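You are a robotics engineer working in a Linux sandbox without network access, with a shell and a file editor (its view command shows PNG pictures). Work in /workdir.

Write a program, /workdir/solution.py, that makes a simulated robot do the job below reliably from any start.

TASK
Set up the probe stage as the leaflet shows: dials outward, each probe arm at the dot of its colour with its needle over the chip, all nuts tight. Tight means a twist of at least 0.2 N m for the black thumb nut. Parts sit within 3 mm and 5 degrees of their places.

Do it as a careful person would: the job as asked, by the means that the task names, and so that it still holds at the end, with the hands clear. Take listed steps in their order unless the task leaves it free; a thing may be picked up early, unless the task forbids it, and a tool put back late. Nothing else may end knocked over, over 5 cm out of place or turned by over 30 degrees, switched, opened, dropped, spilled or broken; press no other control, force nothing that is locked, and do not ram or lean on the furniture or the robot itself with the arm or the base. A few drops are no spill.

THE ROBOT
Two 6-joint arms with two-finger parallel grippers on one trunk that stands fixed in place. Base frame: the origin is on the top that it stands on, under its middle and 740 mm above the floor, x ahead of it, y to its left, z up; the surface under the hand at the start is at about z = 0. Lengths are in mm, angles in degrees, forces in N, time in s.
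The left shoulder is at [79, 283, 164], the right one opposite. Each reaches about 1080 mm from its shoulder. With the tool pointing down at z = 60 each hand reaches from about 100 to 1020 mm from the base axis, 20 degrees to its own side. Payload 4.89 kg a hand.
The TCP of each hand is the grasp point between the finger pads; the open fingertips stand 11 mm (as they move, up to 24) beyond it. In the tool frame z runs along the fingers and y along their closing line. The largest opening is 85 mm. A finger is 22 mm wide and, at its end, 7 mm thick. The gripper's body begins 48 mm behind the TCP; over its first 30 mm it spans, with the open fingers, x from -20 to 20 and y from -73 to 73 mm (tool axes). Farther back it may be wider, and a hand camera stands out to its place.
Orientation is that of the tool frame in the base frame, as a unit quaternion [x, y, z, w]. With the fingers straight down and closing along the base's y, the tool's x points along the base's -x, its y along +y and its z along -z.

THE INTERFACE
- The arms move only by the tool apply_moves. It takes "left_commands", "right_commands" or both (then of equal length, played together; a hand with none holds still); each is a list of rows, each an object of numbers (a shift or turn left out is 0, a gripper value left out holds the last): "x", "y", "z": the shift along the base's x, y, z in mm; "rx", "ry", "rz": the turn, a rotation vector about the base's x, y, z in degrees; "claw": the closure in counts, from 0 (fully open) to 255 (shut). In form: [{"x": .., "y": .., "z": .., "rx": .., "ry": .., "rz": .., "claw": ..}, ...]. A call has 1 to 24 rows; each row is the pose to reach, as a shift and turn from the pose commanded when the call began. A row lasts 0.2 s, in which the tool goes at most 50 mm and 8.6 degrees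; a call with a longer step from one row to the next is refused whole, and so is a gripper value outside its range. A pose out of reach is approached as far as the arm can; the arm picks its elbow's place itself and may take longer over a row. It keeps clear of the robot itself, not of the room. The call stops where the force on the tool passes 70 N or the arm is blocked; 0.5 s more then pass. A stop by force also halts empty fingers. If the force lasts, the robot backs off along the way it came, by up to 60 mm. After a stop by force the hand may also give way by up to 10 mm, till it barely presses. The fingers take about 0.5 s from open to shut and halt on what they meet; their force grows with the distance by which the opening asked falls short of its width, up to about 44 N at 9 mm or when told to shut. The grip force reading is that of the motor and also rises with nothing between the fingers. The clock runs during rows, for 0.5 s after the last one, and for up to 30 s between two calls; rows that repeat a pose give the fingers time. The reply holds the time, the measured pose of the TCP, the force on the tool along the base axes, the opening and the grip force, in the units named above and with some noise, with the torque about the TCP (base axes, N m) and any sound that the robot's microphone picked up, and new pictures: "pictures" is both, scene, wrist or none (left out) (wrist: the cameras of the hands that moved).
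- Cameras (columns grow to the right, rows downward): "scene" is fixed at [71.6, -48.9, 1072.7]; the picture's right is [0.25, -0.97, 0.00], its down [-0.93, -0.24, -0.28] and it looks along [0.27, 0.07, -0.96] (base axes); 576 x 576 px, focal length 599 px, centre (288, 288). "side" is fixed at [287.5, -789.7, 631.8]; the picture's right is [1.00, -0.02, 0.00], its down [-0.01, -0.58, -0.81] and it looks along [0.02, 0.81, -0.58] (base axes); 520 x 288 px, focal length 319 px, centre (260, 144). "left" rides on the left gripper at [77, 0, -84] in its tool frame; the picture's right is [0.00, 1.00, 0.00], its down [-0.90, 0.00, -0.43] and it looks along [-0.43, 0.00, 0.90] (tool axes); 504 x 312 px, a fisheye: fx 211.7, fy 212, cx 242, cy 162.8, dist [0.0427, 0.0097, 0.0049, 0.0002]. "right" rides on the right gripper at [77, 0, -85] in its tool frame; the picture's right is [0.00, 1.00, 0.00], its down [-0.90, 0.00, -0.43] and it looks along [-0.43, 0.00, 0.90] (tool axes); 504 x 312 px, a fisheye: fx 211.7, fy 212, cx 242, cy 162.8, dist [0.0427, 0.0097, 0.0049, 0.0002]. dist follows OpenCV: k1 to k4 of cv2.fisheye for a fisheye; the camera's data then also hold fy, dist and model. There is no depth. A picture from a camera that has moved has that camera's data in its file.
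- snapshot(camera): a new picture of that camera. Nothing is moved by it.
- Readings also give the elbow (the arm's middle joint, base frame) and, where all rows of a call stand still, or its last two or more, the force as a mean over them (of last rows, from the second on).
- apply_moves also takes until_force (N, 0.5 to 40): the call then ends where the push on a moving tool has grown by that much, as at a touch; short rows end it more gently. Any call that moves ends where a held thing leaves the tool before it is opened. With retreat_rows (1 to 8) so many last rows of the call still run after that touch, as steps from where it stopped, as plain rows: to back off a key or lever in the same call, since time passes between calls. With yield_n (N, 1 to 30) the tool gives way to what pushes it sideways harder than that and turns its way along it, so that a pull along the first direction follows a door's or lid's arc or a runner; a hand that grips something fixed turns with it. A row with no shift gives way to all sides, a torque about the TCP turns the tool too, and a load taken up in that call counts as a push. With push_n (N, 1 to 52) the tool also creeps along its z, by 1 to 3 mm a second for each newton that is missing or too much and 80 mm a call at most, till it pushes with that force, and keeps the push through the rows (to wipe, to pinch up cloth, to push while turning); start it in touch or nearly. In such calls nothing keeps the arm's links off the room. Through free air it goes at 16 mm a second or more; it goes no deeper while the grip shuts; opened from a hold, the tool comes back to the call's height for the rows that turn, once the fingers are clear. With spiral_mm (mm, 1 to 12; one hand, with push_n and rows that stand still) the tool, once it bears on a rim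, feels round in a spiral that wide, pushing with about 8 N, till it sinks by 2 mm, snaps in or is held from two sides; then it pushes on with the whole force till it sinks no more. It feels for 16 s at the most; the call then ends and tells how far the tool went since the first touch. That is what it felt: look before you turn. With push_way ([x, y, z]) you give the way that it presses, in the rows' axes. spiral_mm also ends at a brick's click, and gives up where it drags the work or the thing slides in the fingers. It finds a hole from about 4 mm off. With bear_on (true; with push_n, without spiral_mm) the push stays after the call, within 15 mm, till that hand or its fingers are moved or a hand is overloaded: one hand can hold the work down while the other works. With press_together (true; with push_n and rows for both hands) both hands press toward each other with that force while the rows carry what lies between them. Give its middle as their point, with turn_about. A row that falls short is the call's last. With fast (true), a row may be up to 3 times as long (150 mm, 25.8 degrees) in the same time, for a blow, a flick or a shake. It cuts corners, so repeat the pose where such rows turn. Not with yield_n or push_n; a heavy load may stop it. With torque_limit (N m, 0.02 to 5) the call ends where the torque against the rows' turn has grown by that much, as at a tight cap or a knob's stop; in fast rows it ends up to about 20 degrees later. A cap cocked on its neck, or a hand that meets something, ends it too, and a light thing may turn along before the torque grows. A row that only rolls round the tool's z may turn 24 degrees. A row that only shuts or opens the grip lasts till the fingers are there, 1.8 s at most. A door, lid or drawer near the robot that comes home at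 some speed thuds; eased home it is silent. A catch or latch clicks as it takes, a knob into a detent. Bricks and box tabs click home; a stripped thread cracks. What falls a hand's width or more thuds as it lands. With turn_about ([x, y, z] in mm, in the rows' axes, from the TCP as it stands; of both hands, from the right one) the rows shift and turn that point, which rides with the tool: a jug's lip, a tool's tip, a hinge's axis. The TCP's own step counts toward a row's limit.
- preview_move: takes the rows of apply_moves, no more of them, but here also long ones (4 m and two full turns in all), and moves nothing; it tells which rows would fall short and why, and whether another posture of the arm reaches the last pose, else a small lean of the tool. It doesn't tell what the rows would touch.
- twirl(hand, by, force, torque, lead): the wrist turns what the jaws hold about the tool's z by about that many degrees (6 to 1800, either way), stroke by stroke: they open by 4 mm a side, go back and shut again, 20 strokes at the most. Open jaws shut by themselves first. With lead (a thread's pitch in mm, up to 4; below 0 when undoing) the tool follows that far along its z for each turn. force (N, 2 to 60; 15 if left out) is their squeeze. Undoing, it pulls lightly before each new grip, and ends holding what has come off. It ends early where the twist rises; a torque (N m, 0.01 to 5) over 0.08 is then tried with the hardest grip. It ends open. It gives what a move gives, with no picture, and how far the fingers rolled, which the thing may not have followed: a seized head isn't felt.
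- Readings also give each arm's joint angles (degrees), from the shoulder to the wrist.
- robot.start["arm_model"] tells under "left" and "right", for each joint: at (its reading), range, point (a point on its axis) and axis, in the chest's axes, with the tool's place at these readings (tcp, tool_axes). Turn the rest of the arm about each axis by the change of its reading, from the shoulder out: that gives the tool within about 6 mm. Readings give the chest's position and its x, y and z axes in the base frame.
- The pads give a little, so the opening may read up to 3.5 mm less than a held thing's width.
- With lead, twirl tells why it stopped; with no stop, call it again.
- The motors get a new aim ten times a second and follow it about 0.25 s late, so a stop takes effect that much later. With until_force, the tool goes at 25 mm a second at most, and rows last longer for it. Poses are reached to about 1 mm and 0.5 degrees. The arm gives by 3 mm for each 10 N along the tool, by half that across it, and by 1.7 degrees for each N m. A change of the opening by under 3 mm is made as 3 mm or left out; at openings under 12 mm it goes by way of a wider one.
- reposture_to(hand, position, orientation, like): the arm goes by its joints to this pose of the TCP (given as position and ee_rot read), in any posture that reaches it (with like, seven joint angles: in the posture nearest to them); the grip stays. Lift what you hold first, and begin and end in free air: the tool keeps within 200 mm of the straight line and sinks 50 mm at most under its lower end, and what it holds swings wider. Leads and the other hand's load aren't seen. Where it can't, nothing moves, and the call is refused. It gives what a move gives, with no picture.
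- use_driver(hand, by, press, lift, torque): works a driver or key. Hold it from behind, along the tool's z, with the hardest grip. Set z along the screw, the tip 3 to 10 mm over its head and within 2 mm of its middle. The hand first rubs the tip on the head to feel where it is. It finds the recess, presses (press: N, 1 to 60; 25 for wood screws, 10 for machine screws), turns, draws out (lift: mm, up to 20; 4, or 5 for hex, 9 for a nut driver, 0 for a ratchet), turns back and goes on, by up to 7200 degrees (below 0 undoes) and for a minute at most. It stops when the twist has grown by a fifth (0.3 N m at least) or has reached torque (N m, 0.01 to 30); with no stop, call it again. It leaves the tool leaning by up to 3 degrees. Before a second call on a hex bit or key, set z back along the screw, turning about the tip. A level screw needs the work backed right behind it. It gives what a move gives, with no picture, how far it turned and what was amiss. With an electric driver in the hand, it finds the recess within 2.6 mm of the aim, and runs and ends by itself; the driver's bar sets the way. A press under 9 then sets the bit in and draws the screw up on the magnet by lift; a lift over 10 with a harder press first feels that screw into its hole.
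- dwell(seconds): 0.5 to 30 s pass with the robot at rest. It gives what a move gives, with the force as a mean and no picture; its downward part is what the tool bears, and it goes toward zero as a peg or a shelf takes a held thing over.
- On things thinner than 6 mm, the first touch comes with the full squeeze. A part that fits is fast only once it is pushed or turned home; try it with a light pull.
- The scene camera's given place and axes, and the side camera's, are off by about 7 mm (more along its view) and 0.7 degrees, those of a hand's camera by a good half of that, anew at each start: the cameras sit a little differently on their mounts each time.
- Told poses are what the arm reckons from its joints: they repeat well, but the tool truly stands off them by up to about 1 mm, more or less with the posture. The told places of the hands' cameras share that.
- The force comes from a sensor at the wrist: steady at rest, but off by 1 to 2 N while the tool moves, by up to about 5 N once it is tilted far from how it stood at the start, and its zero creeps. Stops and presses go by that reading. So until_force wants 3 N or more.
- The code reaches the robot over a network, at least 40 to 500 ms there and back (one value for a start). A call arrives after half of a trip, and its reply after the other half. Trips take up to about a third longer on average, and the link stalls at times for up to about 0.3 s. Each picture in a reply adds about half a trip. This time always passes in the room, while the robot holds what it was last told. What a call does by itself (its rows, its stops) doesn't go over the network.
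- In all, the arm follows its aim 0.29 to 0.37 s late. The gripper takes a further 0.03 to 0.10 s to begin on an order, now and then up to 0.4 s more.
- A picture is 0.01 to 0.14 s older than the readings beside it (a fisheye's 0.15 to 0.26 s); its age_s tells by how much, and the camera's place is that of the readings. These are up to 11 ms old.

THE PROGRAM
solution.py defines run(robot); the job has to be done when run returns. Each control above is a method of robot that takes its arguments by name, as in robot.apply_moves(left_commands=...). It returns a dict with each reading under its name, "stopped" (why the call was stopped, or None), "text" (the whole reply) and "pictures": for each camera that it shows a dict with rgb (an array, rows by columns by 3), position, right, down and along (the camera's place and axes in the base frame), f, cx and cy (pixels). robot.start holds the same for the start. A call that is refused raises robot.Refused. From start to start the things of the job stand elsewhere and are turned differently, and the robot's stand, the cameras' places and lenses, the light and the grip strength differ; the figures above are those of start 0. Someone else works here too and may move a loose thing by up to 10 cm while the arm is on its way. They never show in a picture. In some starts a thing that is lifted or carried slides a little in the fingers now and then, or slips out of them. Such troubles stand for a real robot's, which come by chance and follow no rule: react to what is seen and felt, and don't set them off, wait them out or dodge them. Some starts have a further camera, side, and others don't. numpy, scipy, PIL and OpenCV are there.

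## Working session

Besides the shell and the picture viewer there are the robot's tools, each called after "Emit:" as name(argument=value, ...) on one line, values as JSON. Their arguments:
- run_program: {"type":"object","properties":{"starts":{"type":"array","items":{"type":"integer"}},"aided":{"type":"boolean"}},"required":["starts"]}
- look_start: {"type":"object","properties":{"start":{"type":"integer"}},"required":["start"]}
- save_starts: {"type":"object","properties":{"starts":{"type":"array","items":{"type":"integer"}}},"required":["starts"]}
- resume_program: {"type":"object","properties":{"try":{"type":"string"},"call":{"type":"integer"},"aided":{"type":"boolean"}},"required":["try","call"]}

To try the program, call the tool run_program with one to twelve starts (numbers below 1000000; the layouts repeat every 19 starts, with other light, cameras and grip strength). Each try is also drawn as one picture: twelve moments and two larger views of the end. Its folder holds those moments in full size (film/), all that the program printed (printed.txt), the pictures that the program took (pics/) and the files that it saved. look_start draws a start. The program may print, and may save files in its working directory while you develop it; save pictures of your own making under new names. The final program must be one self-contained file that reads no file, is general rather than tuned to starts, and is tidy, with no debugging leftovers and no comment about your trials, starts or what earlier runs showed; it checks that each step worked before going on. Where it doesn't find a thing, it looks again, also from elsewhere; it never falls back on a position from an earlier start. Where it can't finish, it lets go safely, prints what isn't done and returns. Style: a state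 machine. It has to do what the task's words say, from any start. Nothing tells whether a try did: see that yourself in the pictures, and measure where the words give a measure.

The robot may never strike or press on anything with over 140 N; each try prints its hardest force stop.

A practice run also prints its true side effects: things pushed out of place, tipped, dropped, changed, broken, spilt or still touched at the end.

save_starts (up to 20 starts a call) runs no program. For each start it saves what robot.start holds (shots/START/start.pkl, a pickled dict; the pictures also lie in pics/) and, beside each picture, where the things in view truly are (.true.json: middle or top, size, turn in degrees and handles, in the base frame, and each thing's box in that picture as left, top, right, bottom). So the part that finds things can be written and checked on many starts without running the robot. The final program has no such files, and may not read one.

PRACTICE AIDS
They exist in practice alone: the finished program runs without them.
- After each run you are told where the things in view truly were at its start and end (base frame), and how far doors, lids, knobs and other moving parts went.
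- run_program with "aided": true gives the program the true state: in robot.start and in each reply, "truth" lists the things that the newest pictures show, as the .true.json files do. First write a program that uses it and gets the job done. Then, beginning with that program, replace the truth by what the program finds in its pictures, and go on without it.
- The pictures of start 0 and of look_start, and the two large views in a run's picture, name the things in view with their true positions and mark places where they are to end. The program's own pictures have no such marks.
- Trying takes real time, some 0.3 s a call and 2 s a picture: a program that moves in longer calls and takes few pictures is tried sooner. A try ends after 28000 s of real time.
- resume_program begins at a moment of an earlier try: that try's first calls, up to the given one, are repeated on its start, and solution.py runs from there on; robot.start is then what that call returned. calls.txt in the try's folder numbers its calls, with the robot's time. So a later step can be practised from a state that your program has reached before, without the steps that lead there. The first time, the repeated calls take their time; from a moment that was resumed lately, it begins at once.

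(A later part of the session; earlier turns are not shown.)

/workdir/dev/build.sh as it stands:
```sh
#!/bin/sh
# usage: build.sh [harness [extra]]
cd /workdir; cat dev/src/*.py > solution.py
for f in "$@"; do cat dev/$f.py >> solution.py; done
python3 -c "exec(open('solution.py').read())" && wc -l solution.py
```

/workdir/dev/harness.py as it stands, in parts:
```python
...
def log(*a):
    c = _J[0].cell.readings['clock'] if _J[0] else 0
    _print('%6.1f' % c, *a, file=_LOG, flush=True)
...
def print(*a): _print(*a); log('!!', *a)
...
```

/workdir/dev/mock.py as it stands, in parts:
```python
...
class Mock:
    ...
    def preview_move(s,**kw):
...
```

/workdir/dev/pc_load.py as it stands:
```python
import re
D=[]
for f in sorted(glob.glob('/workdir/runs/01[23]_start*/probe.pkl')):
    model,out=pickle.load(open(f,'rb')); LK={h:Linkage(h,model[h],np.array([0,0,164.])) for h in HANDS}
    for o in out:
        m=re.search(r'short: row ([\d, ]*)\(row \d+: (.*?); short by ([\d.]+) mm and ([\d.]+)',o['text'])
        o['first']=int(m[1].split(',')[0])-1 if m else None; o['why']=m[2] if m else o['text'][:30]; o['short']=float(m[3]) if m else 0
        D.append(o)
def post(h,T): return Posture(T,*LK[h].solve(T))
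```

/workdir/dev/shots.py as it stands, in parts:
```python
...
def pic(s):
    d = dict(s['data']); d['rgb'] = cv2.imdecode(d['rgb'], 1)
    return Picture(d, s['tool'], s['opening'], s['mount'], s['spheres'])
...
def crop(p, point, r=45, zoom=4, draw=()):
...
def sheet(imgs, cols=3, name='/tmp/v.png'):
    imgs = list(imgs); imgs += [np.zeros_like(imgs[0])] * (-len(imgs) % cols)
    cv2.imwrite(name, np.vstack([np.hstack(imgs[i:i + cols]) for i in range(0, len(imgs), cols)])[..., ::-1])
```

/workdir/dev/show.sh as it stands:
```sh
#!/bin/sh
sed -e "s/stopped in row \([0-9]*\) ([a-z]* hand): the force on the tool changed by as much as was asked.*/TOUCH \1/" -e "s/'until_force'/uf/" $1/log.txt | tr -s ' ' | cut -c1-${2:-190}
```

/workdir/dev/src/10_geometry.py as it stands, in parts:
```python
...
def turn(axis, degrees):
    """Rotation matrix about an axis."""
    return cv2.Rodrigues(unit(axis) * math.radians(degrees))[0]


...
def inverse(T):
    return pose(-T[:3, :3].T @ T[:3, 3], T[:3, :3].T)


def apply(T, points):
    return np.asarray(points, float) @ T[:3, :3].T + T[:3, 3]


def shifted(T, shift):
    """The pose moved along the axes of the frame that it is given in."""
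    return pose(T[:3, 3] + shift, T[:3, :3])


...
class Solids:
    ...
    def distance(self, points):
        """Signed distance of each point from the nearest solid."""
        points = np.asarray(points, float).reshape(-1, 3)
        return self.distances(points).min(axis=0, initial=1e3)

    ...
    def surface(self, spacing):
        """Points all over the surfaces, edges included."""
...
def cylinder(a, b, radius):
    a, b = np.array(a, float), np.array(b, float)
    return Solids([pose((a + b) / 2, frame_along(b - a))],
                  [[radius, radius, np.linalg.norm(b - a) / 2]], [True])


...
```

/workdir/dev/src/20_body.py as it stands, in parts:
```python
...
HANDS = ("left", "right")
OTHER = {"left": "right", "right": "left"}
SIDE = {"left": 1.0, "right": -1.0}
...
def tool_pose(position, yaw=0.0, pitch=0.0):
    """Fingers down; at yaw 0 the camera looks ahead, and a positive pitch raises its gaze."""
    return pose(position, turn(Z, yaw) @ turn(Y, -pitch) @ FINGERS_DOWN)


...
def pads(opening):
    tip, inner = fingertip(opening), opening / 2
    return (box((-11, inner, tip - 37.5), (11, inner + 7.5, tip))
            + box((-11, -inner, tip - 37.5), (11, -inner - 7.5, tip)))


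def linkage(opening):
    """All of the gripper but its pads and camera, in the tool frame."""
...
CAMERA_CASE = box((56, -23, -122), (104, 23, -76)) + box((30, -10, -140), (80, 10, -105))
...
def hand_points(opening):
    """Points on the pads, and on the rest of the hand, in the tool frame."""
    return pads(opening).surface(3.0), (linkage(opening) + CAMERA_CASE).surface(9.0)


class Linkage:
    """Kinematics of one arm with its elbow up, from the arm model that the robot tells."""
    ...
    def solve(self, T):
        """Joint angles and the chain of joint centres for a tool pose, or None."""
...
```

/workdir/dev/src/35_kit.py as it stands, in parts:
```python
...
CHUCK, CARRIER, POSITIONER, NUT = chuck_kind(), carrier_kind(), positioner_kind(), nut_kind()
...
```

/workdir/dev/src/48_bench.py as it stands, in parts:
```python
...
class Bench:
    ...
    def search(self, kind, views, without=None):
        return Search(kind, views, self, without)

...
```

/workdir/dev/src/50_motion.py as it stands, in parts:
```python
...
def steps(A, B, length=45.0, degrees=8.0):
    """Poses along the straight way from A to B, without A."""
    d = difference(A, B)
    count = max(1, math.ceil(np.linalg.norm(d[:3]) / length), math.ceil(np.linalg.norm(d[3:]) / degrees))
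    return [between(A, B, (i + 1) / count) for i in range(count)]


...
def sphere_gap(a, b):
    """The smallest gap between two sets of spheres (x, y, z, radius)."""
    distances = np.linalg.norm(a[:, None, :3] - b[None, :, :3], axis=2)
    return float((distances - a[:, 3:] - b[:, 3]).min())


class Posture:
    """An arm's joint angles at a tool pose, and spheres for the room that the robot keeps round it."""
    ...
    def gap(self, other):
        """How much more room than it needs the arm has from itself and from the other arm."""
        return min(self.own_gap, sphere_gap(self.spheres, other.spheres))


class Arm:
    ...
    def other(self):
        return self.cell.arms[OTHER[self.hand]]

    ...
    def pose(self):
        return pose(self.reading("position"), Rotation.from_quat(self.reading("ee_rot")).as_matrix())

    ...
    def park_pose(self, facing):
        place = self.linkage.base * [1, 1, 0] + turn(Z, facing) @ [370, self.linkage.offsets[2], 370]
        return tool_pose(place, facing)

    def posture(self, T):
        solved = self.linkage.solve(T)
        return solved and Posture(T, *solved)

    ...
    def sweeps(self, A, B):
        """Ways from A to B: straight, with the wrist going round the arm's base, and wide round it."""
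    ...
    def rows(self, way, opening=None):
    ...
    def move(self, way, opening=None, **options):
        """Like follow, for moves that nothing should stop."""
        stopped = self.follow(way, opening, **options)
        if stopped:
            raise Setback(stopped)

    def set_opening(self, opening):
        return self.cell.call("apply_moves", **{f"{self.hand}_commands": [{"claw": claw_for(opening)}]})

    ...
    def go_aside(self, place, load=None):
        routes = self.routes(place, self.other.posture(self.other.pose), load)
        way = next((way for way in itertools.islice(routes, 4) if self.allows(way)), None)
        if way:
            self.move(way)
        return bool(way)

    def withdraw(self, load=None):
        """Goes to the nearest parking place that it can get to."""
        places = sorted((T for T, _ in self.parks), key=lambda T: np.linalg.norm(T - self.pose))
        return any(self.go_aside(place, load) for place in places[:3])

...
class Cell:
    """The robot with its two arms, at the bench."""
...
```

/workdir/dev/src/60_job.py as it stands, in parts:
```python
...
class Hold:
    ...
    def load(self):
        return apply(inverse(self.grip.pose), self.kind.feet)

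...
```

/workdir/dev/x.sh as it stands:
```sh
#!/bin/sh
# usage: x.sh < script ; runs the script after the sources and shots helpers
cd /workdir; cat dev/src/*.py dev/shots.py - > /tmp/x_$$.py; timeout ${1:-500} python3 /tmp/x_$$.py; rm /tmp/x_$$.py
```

```bash
cd /workdir; cat > dev/probe_base.py <<'E'
import pickle, re, time
def run(robot):
    cell = Cell(robot); L, R = cell.arms['left'], cell.arms['right']; out = []
    for arm in (L, R):
        arm.move(steps(arm.pose, shifted(arm.pose, (345 - arm.pose[2, 3]) * Z))); arm.withdraw(); arm.set_opening(40)
    far = abs(robot.start['left_position'][0] - 526.1) < 1
    arm = L if far else R; other = arm.other; centre = R.linkage.base * [1, 1, 0]; way_in = turn(Z, 55) @ X
    print(other.go_aside(other.park_pose(SIDE[other.hand] * 165)))
    print(arm.go_aside(tool_pose(centre + 300 * way_in + 170 * Z, -90 if far else 55)))
    def first(lead, rows):
        try: text = robot.preview_move(**arm.rows(lead + rows))['text']
        except robot.Refused as e: return None, str(e)
        m = re.search(r'short: row ([\d, ]*)\(row \d+: (.*?); short by ([\d.]+) mm', text)
        return (int(m[1].split(',')[0]) - 1 - len(lead), m[2] + ' ' + m[3]) if m else (len(rows), 'ok')
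    for opening in (0, 14, 26, 40, 60):
        arm.set_opening(opening); here = arm.pose
        cases = [(l, s, 2) for l in (-15, 0, 15, 30, 45, 60) for s in (0, 45, 90, 135, 180, 270)]
        if opening in (0, 40): cases += [(l, s, z) for l in (0, 45) for s in (0, 90, 180) for z in (15, 30, 45, 60, 80, 100)]
        for lean, spin, z in cases:
            Rm = tool_pose((0, 0, 0), 55 + 180, lean)[:3, :3] @ turn(Z, spin)
            low = apply(pose(R=Rm), hand_points(opening)[0])[:, 2].min()
            at = lambda r: pose(centre + r * way_in + (z - low) * Z, Rm)
            if not arm.posture(at(260)): continue
            lead = list(arm.sweeps(here, shifted(at(260), 60 * Z)))[1]
            lead = [lead[j] for j in sorted(set(np.linspace(0, len(lead) - 1, 7).round().astype(int)))]
            rs = np.arange(250, 80, -10.0); k, why = first(lead, [at(r) for r in rs])
            if k is None or k < 1 or k == len(rs): out.append((arm.hand, opening, lean, spin, z, None, why, None)); continue
            fine = rs[k - 1] - np.arange(0, 11.0); k2, why2 = first(lead, [at(r) for r in [250, rs[k - 1] + 20] + list(fine)])
            r = rs[k - 1] - (k2 - 3); out.append((arm.hand, opening, lean, spin, z, r, why + '|' + why2, at(r)))
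    pickle.dump((robot.start['arm_model'], other.pose, out), open('probe.pkl', 'wb')); print(len(out))
E
dev/build.sh probe_base
```

```text
2431 solution.py
```

Emit:
run_program(starts=[0,2], aided=true)

```text
start 0: the program ran to its end; ended at 196 s after 514 calls; force stops 0; side effects: none; picture: runs/015_start0/film.png
truly, at the start (base frame, mm): brass chuck middle [409.0, 230.0, 16.0], turned -142.0 degrees; chip carrier middle [462.0, -235.0, 16.0], turned 3.0 degrees; probe positioner middle [190.0, 347.0, 25.0], turned -89.0 degrees; red probe arm middle [250.0, -223.0, 21.0], turned -90.0 degrees; probe positioner middle [340.0, -362.0, 25.0], turned 34.0 degrees; blue probe arm middle [94.0, 165.0, 6.0], turned 64.0 degrees; probe positioner middle [335.0, 358.0, 25.0], turned 89.0 degrees; yellow probe arm middle [172.0, -238.0, 14.0], turned 76.0 degrees; probe positioner middle [104.0, -144.0, 17.0], turned -121.0 degrees; green probe arm middle [225.0, 221.0, 14.0], turned -93.0 degrees; black thumb nut middle [89.0, -244.0, 7.0], turned -162.0 degrees; black thumb nut middle [288.0, 291.0, 15.0], turned 13.0 degrees; black thumb nut middle [226.0, -328.0, 15.0], turned 93.0 degrees; black thumb nut middle [64.0, 287.0, 7.0], turned 88.0 degrees; probe stage leaflet middle [603.0, -9.0, 133.0], turned -88.0 degrees; pink kit board middle [325.0, -10.0, 8.0], turned -90.0 degrees
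truly, at the end (base frame, mm): brass chuck middle [409.0, 230.0, 16.0], turned -142.0 degrees; chip carrier middle [462.0, -235.0, 16.0], turned 3.0 degrees; probe positioner middle [190.0, 347.0, 25.0], turned -89.0 degrees; red probe arm middle [250.0, -223.0, 21.0], turned -90.0 degrees; probe positioner middle [340.0, -362.0, 25.0], turned 34.0 degrees; blue probe arm middle [94.0, 165.0, 6.0], turned 64.0 degrees; probe positioner middle [335.0, 358.0, 25.0], turned 89.0 degrees; yellow probe arm middle [172.0, -238.0, 14.0], turned 76.0 degrees; probe positioner middle [104.0, -144.0, 17.0], turned -121.0 degrees; green probe arm middle [225.0, 221.0, 14.0], turned -93.0 degrees; black thumb nut middle [89.0, -244.0, 7.0], turned -162.0 degrees; black thumb nut middle [288.0, 291.0, 15.0], turned 13.0 degrees; black thumb nut middle [226.0, -328.0, 15.0], turned 93.0 degrees; black thumb nut middle [64.0, 287.0, 7.0], turned 88.0 degrees; probe stage middle [273.0, -10.0, 44.0], turned -90.0 degrees; pink kit board middle [325.0, -10.0, 8.0], turned -90.0 degrees
True
True
252

start 2: the program ran to its end; ended at 147 s after 484 calls; force stops 0; side effects: none; picture: runs/015_start2/film.png
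truly, at the start (base frame, mm): brass chuck middle [467.0, 253.0, 16.0], turned -93.0 degrees; chip carrier middle [380.0, -313.0, 16.0], turned 82.0 degrees; probe positioner middle [29.0, 96.0, 17.0], turned -23.0 degrees; red probe arm middle [310.0, -202.0, 14.0], turned 76.0 degrees; probe positioner middle [296.0, -396.0, 24.0], turned 113.0 degrees; blue probe arm middle [197.0, 203.0, 21.0], turned 90.0 degrees; probe positioner middle [316.0, 178.0, 25.0], turned -120.0 degrees; yellow probe arm middle [206.0, -207.0, 15.0], turned 67.0 degrees; probe positioner middle [4.0, -121.0, 17.0], turned -136.0 degrees; green probe arm middle [231.0, 190.0, 14.0], turned 109.0 degrees; black thumb nut middle [199.0, -288.0, 15.0], turned -118.0 degrees; black thumb nut middle [251.0, 305.0, 15.0], turned -90.0 degrees; black thumb nut middle [288.0, -285.0, 15.0], turned -66.0 degrees; black thumb nut middle [71.0, 176.0, 7.0], turned 41.0 degrees; probe stage leaflet middle [590.0, -10.0, 133.0], turned -90.0 degrees; pink kit board middle [325.0, -10.0, 8.0], turned -90.0 degrees
truly, at the end (base frame, mm): brass chuck middle [467.0, 253.0, 16.0], turned -93.0 degrees; chip carrier middle [380.0, -313.0, 16.0], turned 82.0 degrees; probe positioner middle [29.0, 96.0, 17.0], turned -23.0 degrees; red probe arm middle [310.0, -202.0, 14.0], turned 76.0 degrees; probe positioner middle [296.0, -396.0, 24.0], turned 113.0 degrees; blue probe arm middle [197.0, 203.0, 21.0], turned 90.0 degrees; probe positioner middle [316.0, 178.0, 25.0], turned -120.0 degrees; yellow probe arm middle [206.0, -207.0, 15.0], turned 67.0 degrees; probe positioner middle [4.0, -121.0, 17.0], turned -136.0 degrees; green probe arm middle [231.0, 190.0, 14.0], turned 109.0 degrees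; black thumb nut middle [199.0, -288.0, 15.0], turned -118.0 degrees; black thumb nut middle [251.0, 305.0, 15.0], turned -90.0 degrees; black thumb nut middle [288.0, -285.0, 15.0], turned -66.0 degrees; black thumb nut middle [71.0, 176.0, 7.0], turned 41.0 degrees; probe stage middle [273.0, -10.0, 44.0], turned -90.0 degrees; pink kit board middle [325.0, -10.0, 8.0], turned -90.0 degrees
True
True
252
```

```bash
cd /workdir; dev/x.sh <<'E'
for k in (0,2):
    model,oth,out=pickle.load(open(f'runs/015_start{k}/probe.pkl','rb')); LK={h:Linkage(h,model[h],np.array([0,0,164.])) for h in HANDS}
    post=lambda h,T: Posture(T,*LK[h].solve(T))
    print('arm',out[0][0],'(r / model gap); columns spin 0 45 90 135 180 270')
    D={(o[1],o[2],o[3],o[4]):o for o in out}
    def cell(key):
        o=D.get(key)
        if not o or o[5] is None: return '    -   '
        return '%4.0f/%-3.0f'%(o[5],post(o[0],o[7]).gap(post(OTHER[o[0]],oth)))+('' if 'body' in o[6] else '*')
    for op in (0,14,26,40,60) if k==0 else (0,40):
        for l in (-15,0,15,30,45,60): print('o%2d l%3d'%(op,l),' '.join(cell((op,l,s,2)) for s in (0,45,90,135,180,270)))
    if k==0:
      for op in (0,40):
        for l in (0,45):
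            for s in (0,90,180): print('o%2d l%3d s%3d z 15..100'%(op,l,s),' '.join(cell((op,l,s,z)) for z in (15,30,45,60,80,100)))
E
```

```text
arm left (r / model gap); columns spin 0 45 90 135 180 270
o 0 l-15  156/-7 *  155/-3   177/-1   156/-4 *  183/-16*  177/-1 
o 0 l  0  129/-9 *  138/-2   152/-3   137/-3   170/-6 *  152/-3 
o 0 l 15  112/0    124/-5   132/-11  123/-6   142/-5 *  132/-11
o 0 l 30  111/-2   115/-14  118/-18  115/-14  111/-3 *  118/-18
o 0 l 45  111/-4   116/-12  111/-24  116/-12  111/-4   111/-24
o 0 l 60  108/-9   117/-9   106/-25  116/-10  108/-9   106/-25
o14 l-15  156/-7 *  154/-3   178/0    156/-3 *  183/-16*  179/1  
o14 l  0  129/-9 *  139/-1   154/-1   137/-3   170/-6 *  155/-0 
o14 l 15  111/-1   127/-2   135/-8   126/-3   142/-5 *  136/-7 
o14 l 30  111/-2   123/-6   123/-13  122/-7   111/-3 *  123/-13
o14 l 45  111/-4   126/-3   126/-9   125/-4   111/-4   126/-9 
o14 l 60  108/-9   130/3    127/-5   130/3    108/-9   127/-5 
o26 l-15  156/-7 *  154/-3   178/1    156/-3 *  183/-16*  178/1  
o26 l  0  129/-9 *  140/0    157/2    138/-2   170/-6 *  157/2  
o26 l 15  110/-2   129/0    140/-2   128/-1   142/-5 *  140/-2 
o26 l 30  110/-3   127/-2   131/-6   126/-3   110/-4 *  131/-6 
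o26 l 45  110/-5   133/4    132/-3   132/3    110/-5   132/-3 
o26 l 60  107/-10  133/6    131/-1   132/5    107/-10  132/0  
o40 l-15  157/-6 *  154/-3   178/1    156/-3 *  182/-17*  179/2  
o40 l  0  129/-9 *  140/0    160/4    138/-2   170/-6 *  161/5  
o40 l 15  107/-5   131/2    144/2    130/1    142/-5 *  144/2  
o40 l 30  107/-6   132/3    137/0    132/3    109/-5 *  137/0  
o40 l 45  106/-9   135/6    136/1    134/5    106/-9   136/1  
o40 l 60  103/-14  133/6    134/3    133/6    103/-14  134/3  
o60 l-15  158/-5 *  154/-3   181/4    156/-3 *  180/-20*  182/4  
o60 l  0  128/-10*  142/2    166/8    140/-1   169/-7 *  166/8  
o60 l 15  102/-10  132/3    153/10   131/2    142/-4 *  153/10 
o60 l 30   99/-14  137/8    144/7    136/7    108/-6 *  144/7  
o60 l 45   97/-18  135/6    140/5    134/5     97/-18  140/5  
o60 l 60   94/-22  132/5    136/6    131/4     94/-22  136/6  
o 0 l  0 s  0 z 15..100  129/-8 *  129/-9 *  129/-8 *  127/-11*  122/-14*  117/-13*
o 0 l  0 s 90 z 15..100  141/-11  131/-18  135/-13*  137/-12*  135/-14*  130/-18*
o 0 l  0 s180 z 15..100  172/-3 *  172/-4 *  169/-6 *  165/-11*  160/-13*  151/-13*
o 0 l 45 s  0 z 15..100  124/9    126/10   126/12   125/15      -      93/-2 *
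o 0 l 45 s 90 z 15..100  121/-14  122/-11  122/-7   122/-1      -        -   
o 0 l 45 s180 z 15..100  124/9    126/10   126/12   125/15      -      93/-2 *
o40 l  0 s  0 z 15..100  129/-8 *  129/-9 *  129/-8 *  127/-11*  122/-14*  117/-14*
o40 l  0 s 90 z 15..100  156/3    149/0    142/-6 *  142/-7 *  139/-10*  134/-14*
o40 l  0 s180 z 15..100  172/-3 *  172/-4 *  170/-5 *  166/-10*  160/-13*  151/-14*
o40 l 45 s  0 z 15..100  119/4    121/6    121/7    119/9       -        -   
o40 l 45 s 90 z 15..100  136/2    136/6    103/-19  103/-11  106/-9 *  110/-5 *
o40 l 45 s180 z 15..100  119/4    121/6    121/7    119/9       -        -   
arm right (r / model gap); columns spin 0 45 90 135 180 270
o 0 l-15     -        -        -        -        -        -   
o 0 l  0  248/18   247/17   247/17   248/18   249/19   249/19 
o 0 l 15  170/21   169/21   170/20   169/16   170/-0   171/21 
o 0 l 30  112/-1   115/-14  118/-18  115/-14  121/-13  118/-18
o 0 l 45  111/-4   117/-11  111/-24  116/-12  111/-4   111/-24
o 0 l 60  109/-8   117/-10  107/-25  117/-10  109/-8   107/-25
o40 l-15     -        -        -        -        -        -   
o40 l  0  249/18   248/17   249/18   249/18   250/18      -   
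o40 l 15  170/20   166/19   166/19   167/13   171/1    168/20 
o40 l 30  109/-4   133/4    137/0    132/3    120/-14  137/0  
o40 l 45  106/-9   135/6    136/1    134/5    106/-9   136/1  
o40 l 60  103/-14  133/6    134/3    133/6    103/-14  134/3  
```

```bash
cd /workdir; dev/x.sh <<'E'
model,oth,out=pickle.load(open(f'runs/015_start0/probe.pkl','rb'))
print(collections.Counter(o[6].split('|')[0].rsplit(' ',1)[0] for o in out))
C=cylinder((60,-420,0),(60,-420,99),60)
for o in out:
    if o[5] is None or 'body' not in o[6] or o[3] not in (0,90) or o[1] not in (0,40): continue
    P=apply(o[7],pads(o[1]).surface(1.5)); L=apply(o[7],linkage(o[1]).surface(3.))
    dp,dl=C.distance(P),C.distance(L)
    print('o%2d l%3d s%3d z%3d r%4.0f tcpz %3.0f'%(*o[1:6],o[7][2,3]),'pad %.0f at z %.0f  link %.0f at z %.0f'%(dp.min(),P[dp.argmin(),2],dl.min(),L[dl.argmin(),2]), o[6].replace("the arm would meet the robot's body",''))
E
```

```text
Counter({"the arm would meet the robot's body": 166, 'the arm would meet the other arm': 73, 'ok': 8, 'joint 6 at its end (1 is at the shoulder)': 5})
o 0 l-15 s 90 z  2 r 177 tcpz  27 pad 106 at z 38  link 41 at z 74  10.0| 4.0
o 0 l  0 s 90 z  2 r 152 tcpz  26 pad 85 at z 40  link 30 at z 88  5.0| 3.0
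o 0 l 15 s  0 z  2 r 112 tcpz  28 pad 35 at z 8  link 37 at z 46  5.0| 3.0
o 0 l 15 s 90 z  2 r 132 tcpz  27 pad 59 at z 6  link 29 at z 101  5.0| 3.0
o 0 l 30 s  0 z  2 r 111 tcpz  28 pad 30 at z 13  link 41 at z 50  4.0| 4.0
o 0 l 30 s 90 z  2 r 118 tcpz  26 pad 40 at z 10  link 37 at z 108  11.0| 3.0
o 0 l 45 s  0 z  2 r 111 tcpz  27 pad 26 at z 18  link 43 at z 30  4.0| 3.0
o 0 l 45 s 90 z  2 r 111 tcpz  24 pad 29 at z 13  link 43 at z 27  4.0| 3.0
o 0 l 60 s  0 z  2 r 108 tcpz  23 pad 22 at z 21  link 41 at z 29  11.0| 4.0
o 0 l 60 s 90 z  2 r 106 tcpz  20 pad 22 at z 15  link 39 at z 26  9.0| 4.0
o 0 l  0 s 90 z 15 r 141 tcpz  39 pad 74 at z 52  link 19 at z 101  5.0| 4.0
o 0 l  0 s 90 z 30 r 131 tcpz  54 pad 64 at z 68  link 18 at z 113  4.0| 3.0
o 0 l 45 s  0 z 15 r 124 tcpz  40 pad 39 at z 31  link 56 at z 43  8.0| 3.0
o 0 l 45 s  0 z 30 r 126 tcpz  55 pad 41 at z 46  link 58 at z 58  10.0| 4.0
o 0 l 45 s  0 z 45 r 126 tcpz  70 pad 41 at z 61  link 58 at z 73  10.0| 4.0
o 0 l 45 s  0 z 60 r 125 tcpz  85 pad 40 at z 76  link 57 at z 88  8.0| 3.0
o 0 l 45 s 90 z 15 r 121 tcpz  37 pad 39 at z 26  link 53 at z 40  4.0| 4.0
o 0 l 45 s 90 z 30 r 122 tcpz  52 pad 40 at z 41  link 54 at z 55  5.0| 3.0
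o 0 l 45 s 90 z 45 r 122 tcpz  67 pad 40 at z 56  link 54 at z 70  5.0| 3.0
o 0 l 45 s 90 z 60 r 122 tcpz  82 pad 40 at z 71  link 54 at z 85  5.0| 3.0
o40 l-15 s 90 z  2 r 178 tcpz  31 pad 88 at z 38  link 34 at z 85  11.0| 4.0
o40 l  0 s 90 z  2 r 160 tcpz  24 pad 73 at z 40  link 33 at z 96  4.0|ok
o40 l 15 s  0 z  2 r 107 tcpz  26 pad 33 at z 8  link 35 at z 48  10.0| 4.0
o40 l 15 s 90 z  2 r 144 tcpz  31 pad 52 at z 16  link 39 at z 102  7.0| 4.0
o40 l 30 s  0 z  2 r 107 tcpz  27 pad 29 at z 13  link 41 at z 51  10.0| 3.0
o40 l 30 s 90 z  2 r 137 tcpz  35 pad 42 at z 29  link 45 at z 82  10.0| 4.0
o40 l 45 s  0 z  2 r 106 tcpz  26 pad 25 at z 18  link 43 at z 30  9.0| 3.0
o40 l 45 s 90 z  2 r 136 tcpz  37 pad 41 at z 41  link 55 at z 56  9.0| 3.0
o40 l 60 s  0 z  2 r 103 tcpz  23 pad 21 at z 21  link 41 at z 29  6.0| 3.0
o40 l 60 s 90 z  2 r 134 tcpz  37 pad 41 at z 50  link 59 at z 60  6.0| 3.0
o40 l  0 s 90 z 15 r 156 tcpz  37 pad 69 at z 52  link 31 at z 109  9.0| 3.0
o40 l  0 s 90 z 30 r 149 tcpz  52 pad 62 at z 68  link 29 at z 107  12.0| 4.0
o40 l 45 s  0 z 15 r 119 tcpz  39 pad 37 at z 31  link 56 at z 43  12.0| 4.0
o40 l 45 s  0 z 30 r 121 tcpz  54 pad 39 at z 46  link 57 at z 58  4.0| 3.0
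o40 l 45 s  0 z 45 r 121 tcpz  69 pad 39 at z 61  link 57 at z 73  4.0| 3.0
o40 l 45 s  0 z 60 r 119 tcpz  84 pad 37 at z 76  link 56 at z 88  12.0| 4.0
o40 l 45 s 90 z 15 r 136 tcpz  50 pad 41 at z 54  link 55 at z 69  9.0| 3.0
o40 l 45 s 90 z 30 r 136 tcpz  65 pad 41 at z 69  link 55 at z 84  9.0| 3.0
o40 l 45 s 90 z 45 r 103 tcpz  80 pad 8 at z 84  link 22 at z 99  6.0| 3.0
o40 l 45 s 90 z 60 r 103 tcpz  95 pad 8 at z 99  link 27 at z 114 the arm would meet the other arm 6.0| 3.0
```

```bash
cd /workdir; cat > /tmp/a.py <<'E'
exec(open('dev/pc_load.py').read())
print(collections.Counter((o['mode'],o['why']) for o in D if o['first'] is not None))
HP={op:(pads(op)+linkage(op)+CAMERA_CASE).surface(4.) for op in (14,40,85.2)}
def collar(T,op,z0=25,z1=79):
    P=apply(T,HP[op]); P=P[(P[:,2]>z0)&(P[:,2]<z1)]
    return min([999]+[np.hypot(P[:,0]-60,P[:,1]-s*420).min()-101 for s in (1,-1) if len(P)])
R=collections.defaultdict(list)
for o in D:
    k=o['first']
    if k is None or k<=o['lead']: continue
    op=o.get('opening',40); h=o['hand']; oth=post(OTHER[h],o['other']); a,b=o['rows'][k-1],o['rows'][k]
    pa,pb=post(h,a),post(h,b)
    up=np.vstack([oth.spheres[3:]])
    R[o['mode'],o['why'][-12:]].append((collar(a,op),collar(b,op),pa.gap(oth),sphere_gap(pa.spheres,up),sphere_gap(pa.spheres[Posture.FOREARM:],pa.links[3:Posture.TRUNK]),op,b[2,3]))
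for k,v in R.items():
    v=np.array(v); print(k,len(v))
    for n,c in zip(('collar last ok','collar first bad','old gap ok','other w/o foot','own w/o foot'),v.T): print('    ',n,np.percentile(c,(0,5,25,50,75,95,100)).round())
E
dev/x.sh < /tmp/a.py
```

```text
Counter({('other', 'the arm would meet the other arm'): 1123, ('own', "the arm would meet the robot's body"): 853, ('other', "the arm would meet the robot's body"): 86, ('mast', "the arm would meet the robot's body"): 55})
('other', 'he other arm') 1065
     collar last ok [-23.  37.  81. 109. 141. 999. 999.]
     collar first bad [-30.  30.  74. 103. 135. 999. 999.]
     old gap ok [-15.  -4.  -0.   2.   6.  10.  27.]
     other w/o foot [-15.  -4.  -0.   2.   6.  10.  27.]
     own w/o foot [204. 257. 270. 271. 273. 278. 280.]
('other', "robot's body") 86
     collar last ok [-22. -11.  -4.  -0.   3.   5.   7.]
     collar first bad [-29. -17. -11.  -7.  -4.  -2.  -0.]
     old gap ok [-11.  -4.  -1.   4.   8.  11.  14.]
     other w/o foot [-11.  -0.  11.  20.  26.  30.  34.]
     own w/o foot [248. 264. 270. 274. 276. 280. 280.]
('mast', "robot's body") 55
     collar last ok [143. 160. 215. 234. 254. 999. 999.]
     collar first bad [145. 162. 219. 236. 256. 999. 999.]
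     old gap ok [-14.  -4.   1.   3.   7.  25.  39.]
     other w/o foot [133. 155. 205. 249. 302. 353. 389.]
     own w/o foot [ 37.  79. 142. 176. 213. 249. 263.]
('own', "robot's body") 850
     collar last ok [-34.  -4.  29.  81. 999. 999. 999.]
     collar first bad [-41. -11.  22.  74. 999. 999. 999.]
     old gap ok [-22.  -7.   2.   6.   9.  16.  33.]
     other w/o foot [249. 268. 330. 420. 469. 530. 641.]
     own w/o foot [-19.  -5.   3.   7.  11.  25.  38.]
```

```bash
cd /workdir; dev/show.sh runs/014_start17 200 | grep -v "^ *[0-9.]* apply . [0-9]* {} .*head pan" | grep -B26 -A10 "!! check: the thumb" | sed "s/\['head pan.*//" | cut -c1-170; echo; dev/show.sh runs/014_start17 200 | grep -B12 -A8 "!! grasp" | sed "s/\['head pan.*//" | cut -c1-170
```

```text
1344.6 apply r 1 {} [228.9 59.8 96.4] F [ 0.3 0.4 -0.9] o 41.2 
1346.5 CHECK the thumb nut at the yellow dot #134
1350.6 seen in [133, 134] [227.6 59.9 68.2] yaw 8.3 tilt 0.0 sup 0.65 share 0.58 lead 99 | err [-1.4 -0.1 0.2] yaw 8/163 tilt 0/0
1350.6 stage [270.7 -9.3 -0.1] d [-1. -0.1 0.2] sup 0.72
1350.6 misfit [ 0.4 -7.2 0. 0. ]
1350.6 misfit [ 0.4 -7.2 0. 0. ]
1350.6 INSPECT thumb nut #135
1357.6 seen in [135, 136] [229.8 289.3 8.7] yaw 22.8 tilt 0.0 sup 0.63 share 0.85 lead 94 | err [-1.2 0.3 0.7] yaw 23/-127 tilt 0/0
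1357.6 APPROACH thumb nut #137
1357.6 plan 1 right lean 0/0 yaw 83 tip [0. 0. 4.] cost 0 slack 14
1359.6 apply r 1 {} [232.3 288.2 94.6] F [-1. -1.8 0.1] o 40.0 
1362.7 GRASP thumb nut #137
1362.7 hover #137 shift [ 0.1 -0.4 -0. ] yaw -0.0 sup 0.64 share 0.91 | err [-1.1 -0.1 0.6] yaw 23/-127 tilt 0/0
1367.4 apply r 10 {uf: 6} [230. 289. 35.9] F [ 0.5 0.1 -0.9] o 40.0 
1368.6 apply r 1 {} [230. 289.1 36.1] F [ 0.2 0.1 -0.7] o 25.2 
1370.5 CARRY thumb nut #138
1370.5 in hand #138 fit 15 shift [-2. 1.1 3.7] turn [ 0.1 -1.2 0. ] sup 0.66 | err [-0.8 2.3 -3. ] yaw 23/-128 tilt 2/0
1374.3 INSERT the thumb nut at the red dot #139
1374.3 in hand #139 fit 0 shift [-2.4 1.1 3.6] turn [ 0.1 -3.7 0. ] sup 0.71 | err [-0.7 2.2 -3.2] yaw 28/-122 tilt 2/2
1374.3 stage [271.5 -9.6 -0.3] d [ 0.8 -0.2 0. ] sup 0.84
1379.1 apply r 12 {uf: 7} [316.4 58.4 109. ] F [0.8 0.5 0.3] o 25.2 TOUCH 11
1379.1 lowered: off [ 0.2 -0.4 2.3] yaw 0.1 target [315. 59.9 75.2]
1380.4 apply r 1 {} [316.3 58.3 109. ] F [ 1. 0.4 -0.3] o 39.6 
1382.3 CHECK the thumb nut at the red dot #141
1390.5 seen in [140, 141, 142] nothing
1390.5 stage [271.5 -9.5 -0.1] d [ 0.8 -0.2 0.1] sup 0.70
1390.5 !! check: the thumb nut at the red dot does not sit as it should
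1390.5 RECOVER the thumb nut at the red dot #143
1390.5 SEARCH the thumb nut at the red dot #143
1404.1 missing {'thumb nut': 1}
1404.1 SURVEY #146
1466.3 missing {}
1466.3 thu(228,60,t3)
1466.3 INSPECT thumb nut #162
1475.9 seen in [162, 163] [227.9 59.7 68.5] yaw -162.0 tilt 0.0 sup 0.68 share 0.02 lead 118 | err [-1.1 -0.3 0.5] yaw -162/163 tilt 0/0
1475.9 APPROACH thumb nut #164
1475.9 MAKE_ROOM thumb nut #164

 165.7 stage [273.5 -10.2 0. ] d [ 0.5 -0.1 -0. ] sup 0.78
 165.7 misfit [0.4 0.3 0. 0. ]
 165.7 INSPECT chip carrier #31
 174.0 seen in [31, 32] [ 453.5 -264.2 7.7] yaw -164.1 tilt 0.0 sup 0.70 share 0.82 lead 252 | err [-0.5 -0.2 -0.8] yaw -164/-164 tilt 0/0
 174.0 APPROACH chip carrier #33
 174.0 plan 1 right lean 0/0 yaw 16 tip [0. 0. 6.5] cost 7 slack 14
 176.6 apply r 1 {} [ 454.5 -263.2 92.3] F [ 0.4 -0.5 0.1] o 50.0 
 181.6 GRASP chip carrier #33
 181.6 hover #33 shift [-0.5 0. -0. ] yaw -0.0 sup 0.64 share 0.86 | err [-1. -0.2 -0.8] yaw -164/-164 tilt 0/0
 186.1 apply r 10 {uf: 6} [ 452.9 -263.8 37.2] F [ 0.5 -0.2 -0.3] o 50.0 
 187.6 apply r 1 {} [ 452.9 -263.9 37.2] F [ 0.4 -0.1 -0.4] o 0.0 
 189.0 apply r 1 {} [ 452.9 -263.8 37.2] F [ 0.6 -0.2 -0.6] o 50.4 
 189.0 !! grasp: the fingers did not close on the chip carrier as they should
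 189.0 RECOVER chip carrier #34
 191.5 apply r 4 {uf: 15} [ 453. -263.2 77. ] F [ 0.5 0.3 -1.1] o 50.4 
 191.5 INSPECT chip carrier #34
 205.6 seen in [34, 35, 36] nothing
 205.6 !! inspect: the chip carrier is no longer there
 205.6 RECOVER chip carrier #37
 205.6 SEARCH chip carrier #37
 213.3 missing {'red probe arm': 1}
```

```bash
cd /workdir; dev/show.sh runs/014_start14 200 | grep -v "^ *[0-9.]* apply . [0-9]* {} .*head pan" | grep -B6 -A14 "!! carry" | sed "s/\['head pan.*//" | cut -c1-190; echo; dev/show.sh runs/014_start7 200 | grep -v "^ *[0-9.]* apply . [0-9]* {} .*head pan" | grep -m2 -B3 -A4 "!! inspect" | cut -c1-170;  dev/show.sh runs/014_start7 400 | grep -m1 "thu("
```

```text
 190.4 hover #33 shift [-0.5 0. -0. ] yaw 0.1 sup 0.74 share 0.94 | err [-1.3 0.8 -0.4] yaw 154/154 tilt 0/0
 195.7 apply r 10 {uf: 6} [ 421.4 -305.3 37.4] F [ 0.2 -0.6 1.2] o 50.2 
 197.8 apply r 1 {} [ 421.3 -305.2 37.6] F [-0.1 -0.5 0.6] o 36.1 
 199.8 CARRY chip carrier #34
 199.8 in hand #34 fit 0 shift [-0.7 0.8 0.2] turn [ 0.1 -1.1 0. ] sup 0.60 | err [-0.6 0.9 0.3] yaw 154/154 tilt 1/0
 211.0 apply r 20 {} [274.5 -10.6 110.7] F [-0.2 -0.5 1.3] o 0.0 stopped in row 19 (right hand): the held thing left the tool; the commanded pose is now the measured one 
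 211.0 !! carry: stopped in row 19 (right hand): the held thing left the tool; the commanded pose is now the measured one
 211.0 RECOVER the chip carrier #35
 212.4 apply r 1 {} [274.5 -10.7 110.4] F [ 0.2 -0.5 1. ] o 50.5 
 212.4 SEARCH the chip carrier #35
 225.0 missing {'chip carrier': 1}
 225.0 SURVEY #38
 285.4 missing {'chip carrier': 1}
 285.4 red(250,-248,t0) blu(127,199,t8) gre(241,186,t12) yel(197,-248,t0) pos(307,179,t0) pos(275,-385,t0) pos(43,-167,t3) pos(228,380,t15) thu(302,288,t0) thu(229,315,t0) thu(119,-236,t0) t
 285.4 cpu 16
 285.4 SURVEY #52
 458.8 missing {'chip carrier': 1}
 458.8 red(249,-248,t0) blu(127,200,t8) gre(242,186,t11) yel(196,-248,t0) pos(228,380,t16) pos(306,179,t0) pos(274,-385,t0) pos(42,-169,t0) thu(228,315,t0) thu(303,288,t0) thu(309,-305,t0) t
 458.8 cpu 23
 458.8 SURVEY #78
 619.5 missing {'chip carrier': 1}

1331.5 misfit [ 0.5 -7. 0. 0. ]
1331.5 INSPECT thumb nut #136
1331.5 seen in [] nothing
1331.5 !! inspect: the thumb nut is no longer there
1331.5 RECOVER thumb nut #136
1331.5 SEARCH thumb nut #136
1368.1 missing {}
1368.1 INSPECT thumb nut #141
1368.1 seen in [] nothing
1368.1 !! inspect: the thumb nut is no longer there
1368.1 RECOVER thumb nut #141
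1368.1 SEARCH thumb nut #141
1398.9 missing {}
1398.9 INSPECT thumb nut #146
 103.1 red(318,-330,t0) blu(113,156,t0) gre(250,128,t0) chu(436,160,t0) yel(177,-283,t4) pos(220,-475,t0) pos(306,-391,t0) pos(80,-129,t0) pos(94,-52,t0) chi(355,-432,t0) thu(257,-385,t0) thu(256,244,t0) thu(172,255,t0) thu(156,-471,t36)
```

```bash
cd /workdir; dev/x.sh <<'E'
S=load('014_start17'); ims=[]
for i in (141,142,143,144,145):
    p=pic(S[i]); ims.append(crop(p,(338,41,35),45,4))
for i in (138,139):
    s=S[i]; p=pic(s); T=s['tool']@inverse(s['hold'][2]); ims.append(crop(p,apply(T,NUT.centre),45,4,[(NUT,T,(255,0,0))] if i==138 else []))
S=load('014_start14')
for i in (35,36):
    p=pic(S[i]); ims.append(crop(p,(283,-26,50),45,4))
sheet(ims,3)
E
```

```text
(no output)
```

View /tmp/v.png

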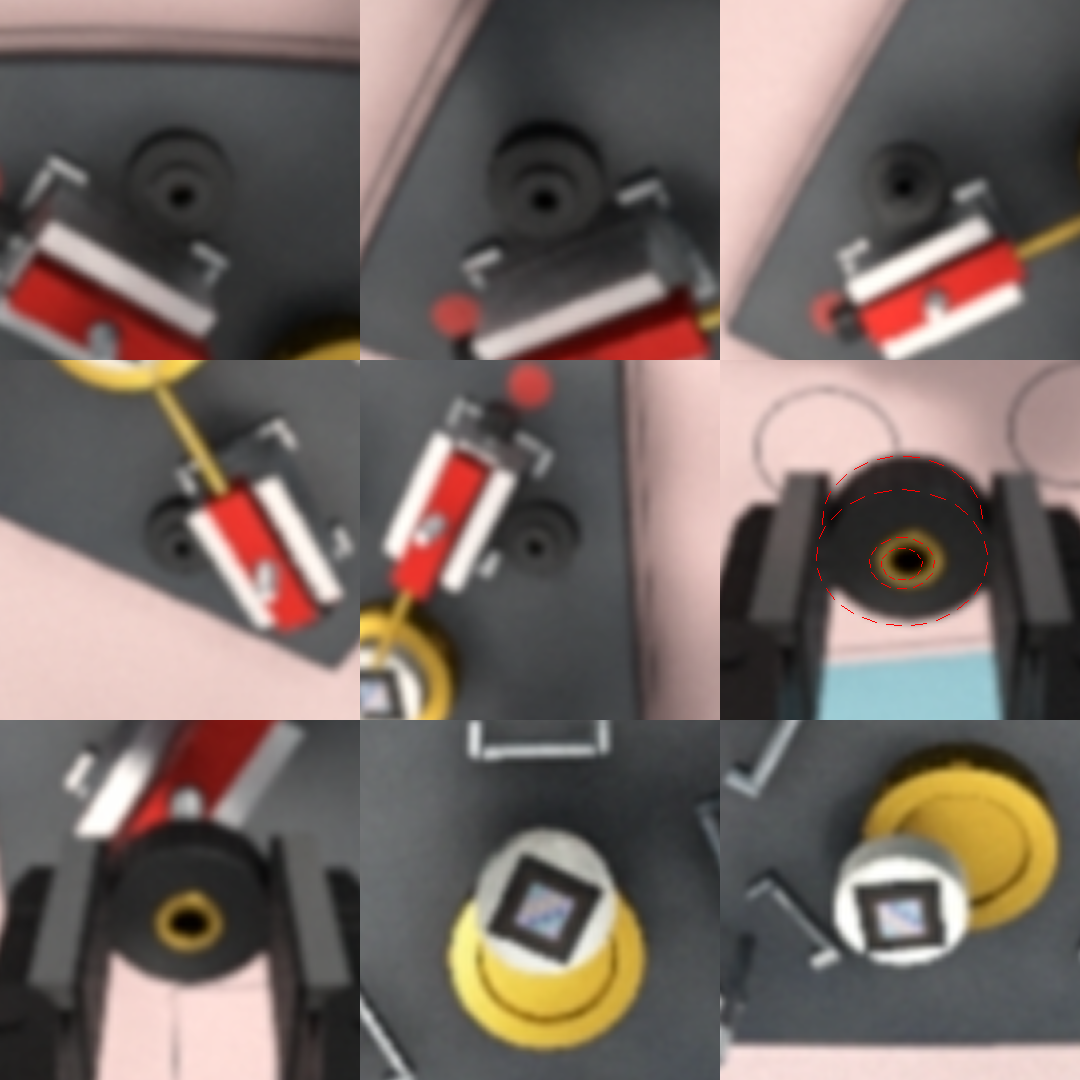

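```bash
cd /workdir; cat > dev/inhand.py <<'E'
import glob,re,sys,numpy as np
n=0;E=[]
for f in sorted(sum((glob.glob(f'/workdir/runs/{r}_start*/log.txt') for r in sys.argv[1:]),[])):
    cur=''
    for l in open(f):
        m=re.match(r' *[\d.]+ (CARRY|INSERT|SET_DOWN) (.*?)( at .*)? #',l)
        if m: cur=m[1][:3]+' '+m[2].replace('the ','')[:12]
        m=re.search(r'in hand #(\d+) fit (\d+) shift \[(.*?)\] turn \[(.*?)\] sup ([\d.]+)( \| err \[(.*?)\](.*))?',l)
        if not m: continue
        n+=1; sh,tu=(np.array(m[i].split(),float) for i in (3,4)); er=np.array(m[7].split(),float) if m[7] else None
        if er is not None: E.append(er)
        if m[2]!='0' or np.linalg.norm(sh)>2.5 or np.linalg.norm(tu)>5 or (er is not None and np.linalg.norm(er)>3):
            print(f.split('/')[-2],cur,'#'+m[1],'fit',m[2],sh,tu,m[5],er,m[8] or '')
print(n,len(E),np.mean(E,0).round(1),np.std(E,0).round(1))
E
python3 dev/inhand.py 011 014
```

```text
011_start0 CAR yellow probe #116 fit 15 [-1.2  0.3  3.8] [ 0.1  0.5 -0.1] 0.57 [ 3.3  0.5 -1. ]  yaw -157/136 tilt 89/90
011_start0 SET yellow probe #117 fit 0 [-2.6  0.3  3.6] [-0.   1.2  0.1] 0.77 [ 0.2  0.3 -4.4]  yaw 180/180 tilt 0/1
011_start0 CAR thumb nut #139 fit 15 [-0.4  0.6  3.7] [-0.  -3.2 -0. ] 0.68 [-0.5  0.4 -2. ]  yaw -176/96 tilt 3/0
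011_start0 INS thumb nut #140 fit 0 [-1.1  0.6  3.4] [-0.1 -3.2 -0. ] 0.85 [-1.5  0.9 -2.3]  yaw -178/94 tilt 0/3
011_start2 INS chuck #38 fit 0 [-1.4  0.4 -0.4] [-0.4 -5.4 -0. ] 0.58 [-0.1 -0.7 -0.3]  yaw 30/-97 tilt 1/2
011_start2 INS positioner #78 fit 15 [-0.5  1.   3.6] [-0.   0.2  0.4] 0.55 [-0.6  0.5 -1.2]  yaw 58/59 tilt 1/0
011_start2 INS positioner #79 fit 0 [-0.4  0.7  3.2] [ 0.2 -0.1  0.2] 0.55 [-0.7  0.  -1.5]  yaw 58/58 tilt 1/0
011_start2 INS blue probe a #88 fit 0 [2.4 1.  0.6] [ 0.   0.3 -0.6] 0.61 [-0.2  1.2  0.3]  yaw -58/-58 tilt 0/1
011_start2 CAR green probe  #126 fit 11 [-0.8 -0.2  0. ] [-0.   8.9 -0. ] 0.77 [-0.2 -1.  -4.3]  yaw 120/120 tilt 90/90
011_start2 SET green probe  #127 fit 17 [-1.7 -0.3  4. ] [-0.   0.8 -0. ] 0.78 [-0.7 -3.8 -0.6]  yaw -91/-90 tilt 90/90
011_start2 CAR green probe  #132 fit 15 [-2.1 -0.3  3.9] [ 0.1 -0.1 -0.1] 0.63 [ 2.6 -0.7 -1.9]  yaw -97/-173 tilt 90/90
011_start2 SET green probe  #133 fit 0 [-2.3  0.4  4. ] [0.  0.4 0. ] 0.77 [-1.8 -2.  -3.5]  yaw -120/-120 tilt 0/1
011_start2 INS thumb nut #170 fit 0 [0.5 0.2 0.4] [ 0.1 -5.7  0. ] 0.71 [ 0.3  0.2 -1.2]  yaw -148/-52 tilt 2/0
011_start4 INS yellow probe #93 fit 3 [ 2.3 -0.1  0.3] [-0.1 17.8  0.1] 0.73 [-0.   1.6 -1.9]  yaw 122/121 tilt 16/13
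011_start4 INS yellow probe #94 fit 0 [ 1.3 -0.4  0.3] [ 0.1 15.1  0.7] 0.82 [ 0.5 -0.3 -1.1]  yaw 121/121 tilt 3/4
011_start6 INS red probe ar #76 fit 0 [-2.4  1.2  0.4] [ 0.2  0.8 -1. ] 0.65 [ 0.5  0.7 -0.6]  yaw 58/58 tilt 0/1
011_start7 CAR red probe ar #99 fit 15 [-1.6 -0.6  3.6] [-0.1 -2.7  0.2] 0.57 [ 1.5 -2.5 -4.5]  yaw -48/-48 tilt 1/1
011_start7 INS red probe ar #100 fit 0 [-0.1 -0.5  3.5] [-0.  -2.3  0.5] 0.58 [ 1.1  0.7 -5.2]  yaw 58/58 tilt 0/2
011_start9 SET thumb nut #139 fit 0 [-2.4 -1.   0.2] [ 0.1  0.7 -0. ] 0.58 [0.7 0.1 0.2]  yaw 60/65 tilt 0/1
014_start10 INS blue probe a #85 fit 3 [ 1.1  0.8 -0.3] [-0.  19.2 -0.1] 0.34 [0.5 0.  7.3]  yaw -58/-58 tilt 19/2
014_start10 INS blue probe a #86 fit 4 [0.3 1.4 0. ] [ 0.2 -0.7 -0.2] 0.57 [ 1.5 -0.1 -0.6]  yaw -58/-58 tilt 20/20
014_start11 INS blue probe a #92 fit 15 [-0.4  0.4  3.7] [-0.1 -1.7  0.3] 0.79 [ 1.2 -0.4 -3.6]  yaw -58/-58 tilt 2/1
014_start11 SET yellow probe #99 fit 15 [-0.8  0.2  3.9] [-0.2  1.3  0.2] 0.90 [-2.8 -4.1 -1.2]  yaw 62/86 tilt 90/89
014_start12 SET blue probe a #107 fit 16 [-0.1 -0.6  3.8] [ 0.   9.2 -0.1] 0.76 [-2.7 -1.3 -7.9]  yaw 180/-180 tilt 10/1
014_start13 SET positioner #78 fit 10 [-2.  -0.2  0.2] [ 0.2 -1.1 -0.1] 0.77 [0.4 1.3 0.2]  yaw -90/-90 tilt 1/0
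014_start13 INS yellow probe #109 fit 15 [-3.4 -0.6  3.9] [-0.  -2.1  0.6] 0.69 [-1.9  3.2 -5.1]  yaw 121/122 tilt 2/0
014_start16 CAR green probe  #69 fit 15 [-2.1  1.1  3.8] [ 0.1 -1.   0.2] 0.70 [ 0.8 -1.8 -2.3]  yaw 90/90 tilt 1/0
014_start16 INS green probe  #70 fit 0 [-2.8  0.3  3.7] [ 0.2 -0.8  0.1] 0.69 [ 1.4  1.5 -2.3]  yaw -122/-122 tilt 0/1
014_start17 INS red probe ar #78 fit 15 [-0.8  0.7  4.1] [ 0.2 -0.2 -0.5] 0.63 [ 0.6  2.5 -4. ]  yaw 59/58 tilt 1/2
014_start17 INS red probe ar #79 fit 0 [-1.1  0.9  4.1] [ 0.2 -0.4 -0.6] 0.63 [ 0.4  1.8 -4.1]  yaw 58/57 tilt 0/2
014_start17 CAR thumb nut #138 fit 15 [-2.   1.1  3.7] [ 0.1 -1.2  0. ] 0.66 [-0.8  2.3 -3. ]  yaw 23/-128 tilt 2/0
014_start17 INS thumb nut #139 fit 0 [-2.4  1.1  3.6] [ 0.1 -3.7  0. ] 0.71 [-0.7  2.2 -3.2]  yaw 28/-122 tilt 2/2
014_start18 CAR thumb nut #144 fit 18 [-1.3  0.2  3.8] [ 0.  20.7  0. ] 0.51 [ 0.5  0.3 -1.1]  yaw -155/126 tilt 145/180
014_start5 INS positioner #44 fit 15 [-1.6  0.2  4.5] [ 0.1 -2.3  0.8] 0.50 [ 0.2  0.4 -0.6]  yaw -123/-122 tilt 2/1
014_start5 CAR red probe ar #102 fit 15 [-1.7  0.   3.9] [ 0.  -0.8  0.3] 0.83 [-0.6  3.  -2.7]  yaw -90/-90 tilt 1/0
014_start5 INS red probe ar #103 fit 1 [ 0.8 -0.8  4.2] [ 0.1  4.8 -0.1] 0.84 [-0.7  0.5 -2.5]  yaw 59/58 tilt 6/4
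014_start5 INS red probe ar #104 fit 0 [ 0.4 -0.8  4.4] [0.2 5.4 0. ] 0.76 [-1.1 -0.4 -3.9]  yaw 58/58 tilt 1/2
014_start6 INS chip carrier #35 fit 2 [ 0.5 -1.2  0.8] [-0.1 -3.1  0.4] 0.77 [0.3 0.6 0.2]  yaw -90/-90 tilt 3/0
014_start6 INS red probe ar #71 fit 10 [-1.9  0.8  0.5] [ 0.1  1.8 -0.8] 0.63 [0.2 0.4 1.4]  yaw 59/58 tilt 1/2
014_start6 CAR blue probe a #102 fit 17 [-1.8 -0.2  3.8] [-0.5 -8.4  0.3] 0.41 [-5.2  0.3  0.3]  yaw -180/-177 tilt 87/79
014_start6 SET blue probe a #103 fit 14 [-12.9  -0.1   1.9] [ -0.3 -27.6   0.2] 0.51 [ 0.9  0.6 -1. ]  yaw 0/0 tilt 90/93
014_start6 CAR blue probe a #107 fit 2 [-1.1  0.8 -0.1] [ 0.  -4.6  0. ] 0.73 [ 1.5  1.  -0. ]  yaw -5/-5 tilt 91/90
014_start6 SET blue probe a #108 fit 0 [0.2 0.3 0.1] [-0.1 -6.3 -0. ] 0.71 [-0.6  1.1  1.1]  yaw -30/149 tilt 90/90
014_start6 INS thumb nut #136 fit 15 [-2.8  0.5  4. ] [ 0.  -1.3  0. ] 0.73 [ 0.  -2.4 -2.5]  yaw -118/81 tilt 3/2
014_start6 INS thumb nut #137 fit 0 [-3.1  0.4  3.9] [ 0.1 -2.6  0. ] 0.75 [-0.2 -2.3 -2.7]  yaw -118/81 tilt 1/1
014_start7 CAR red probe ar #95 fit 15 [-2.1 -0.4  3.7] [-0.1 -2.2 -0.1] 0.59 [ 2.  -2.7 -5. ]  yaw -48/-48 tilt 3/2
014_start7 INS red probe ar #96 fit 0 [-0.7 -0.7  3.7] [-0.2 -1.5 -0.6] 0.61 [ 1.2  0.9 -4.6]  yaw 59/59 tilt 0/3
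638 634 [ 0.   0.1 -0.3] [0.9 0.9 1. ]
```

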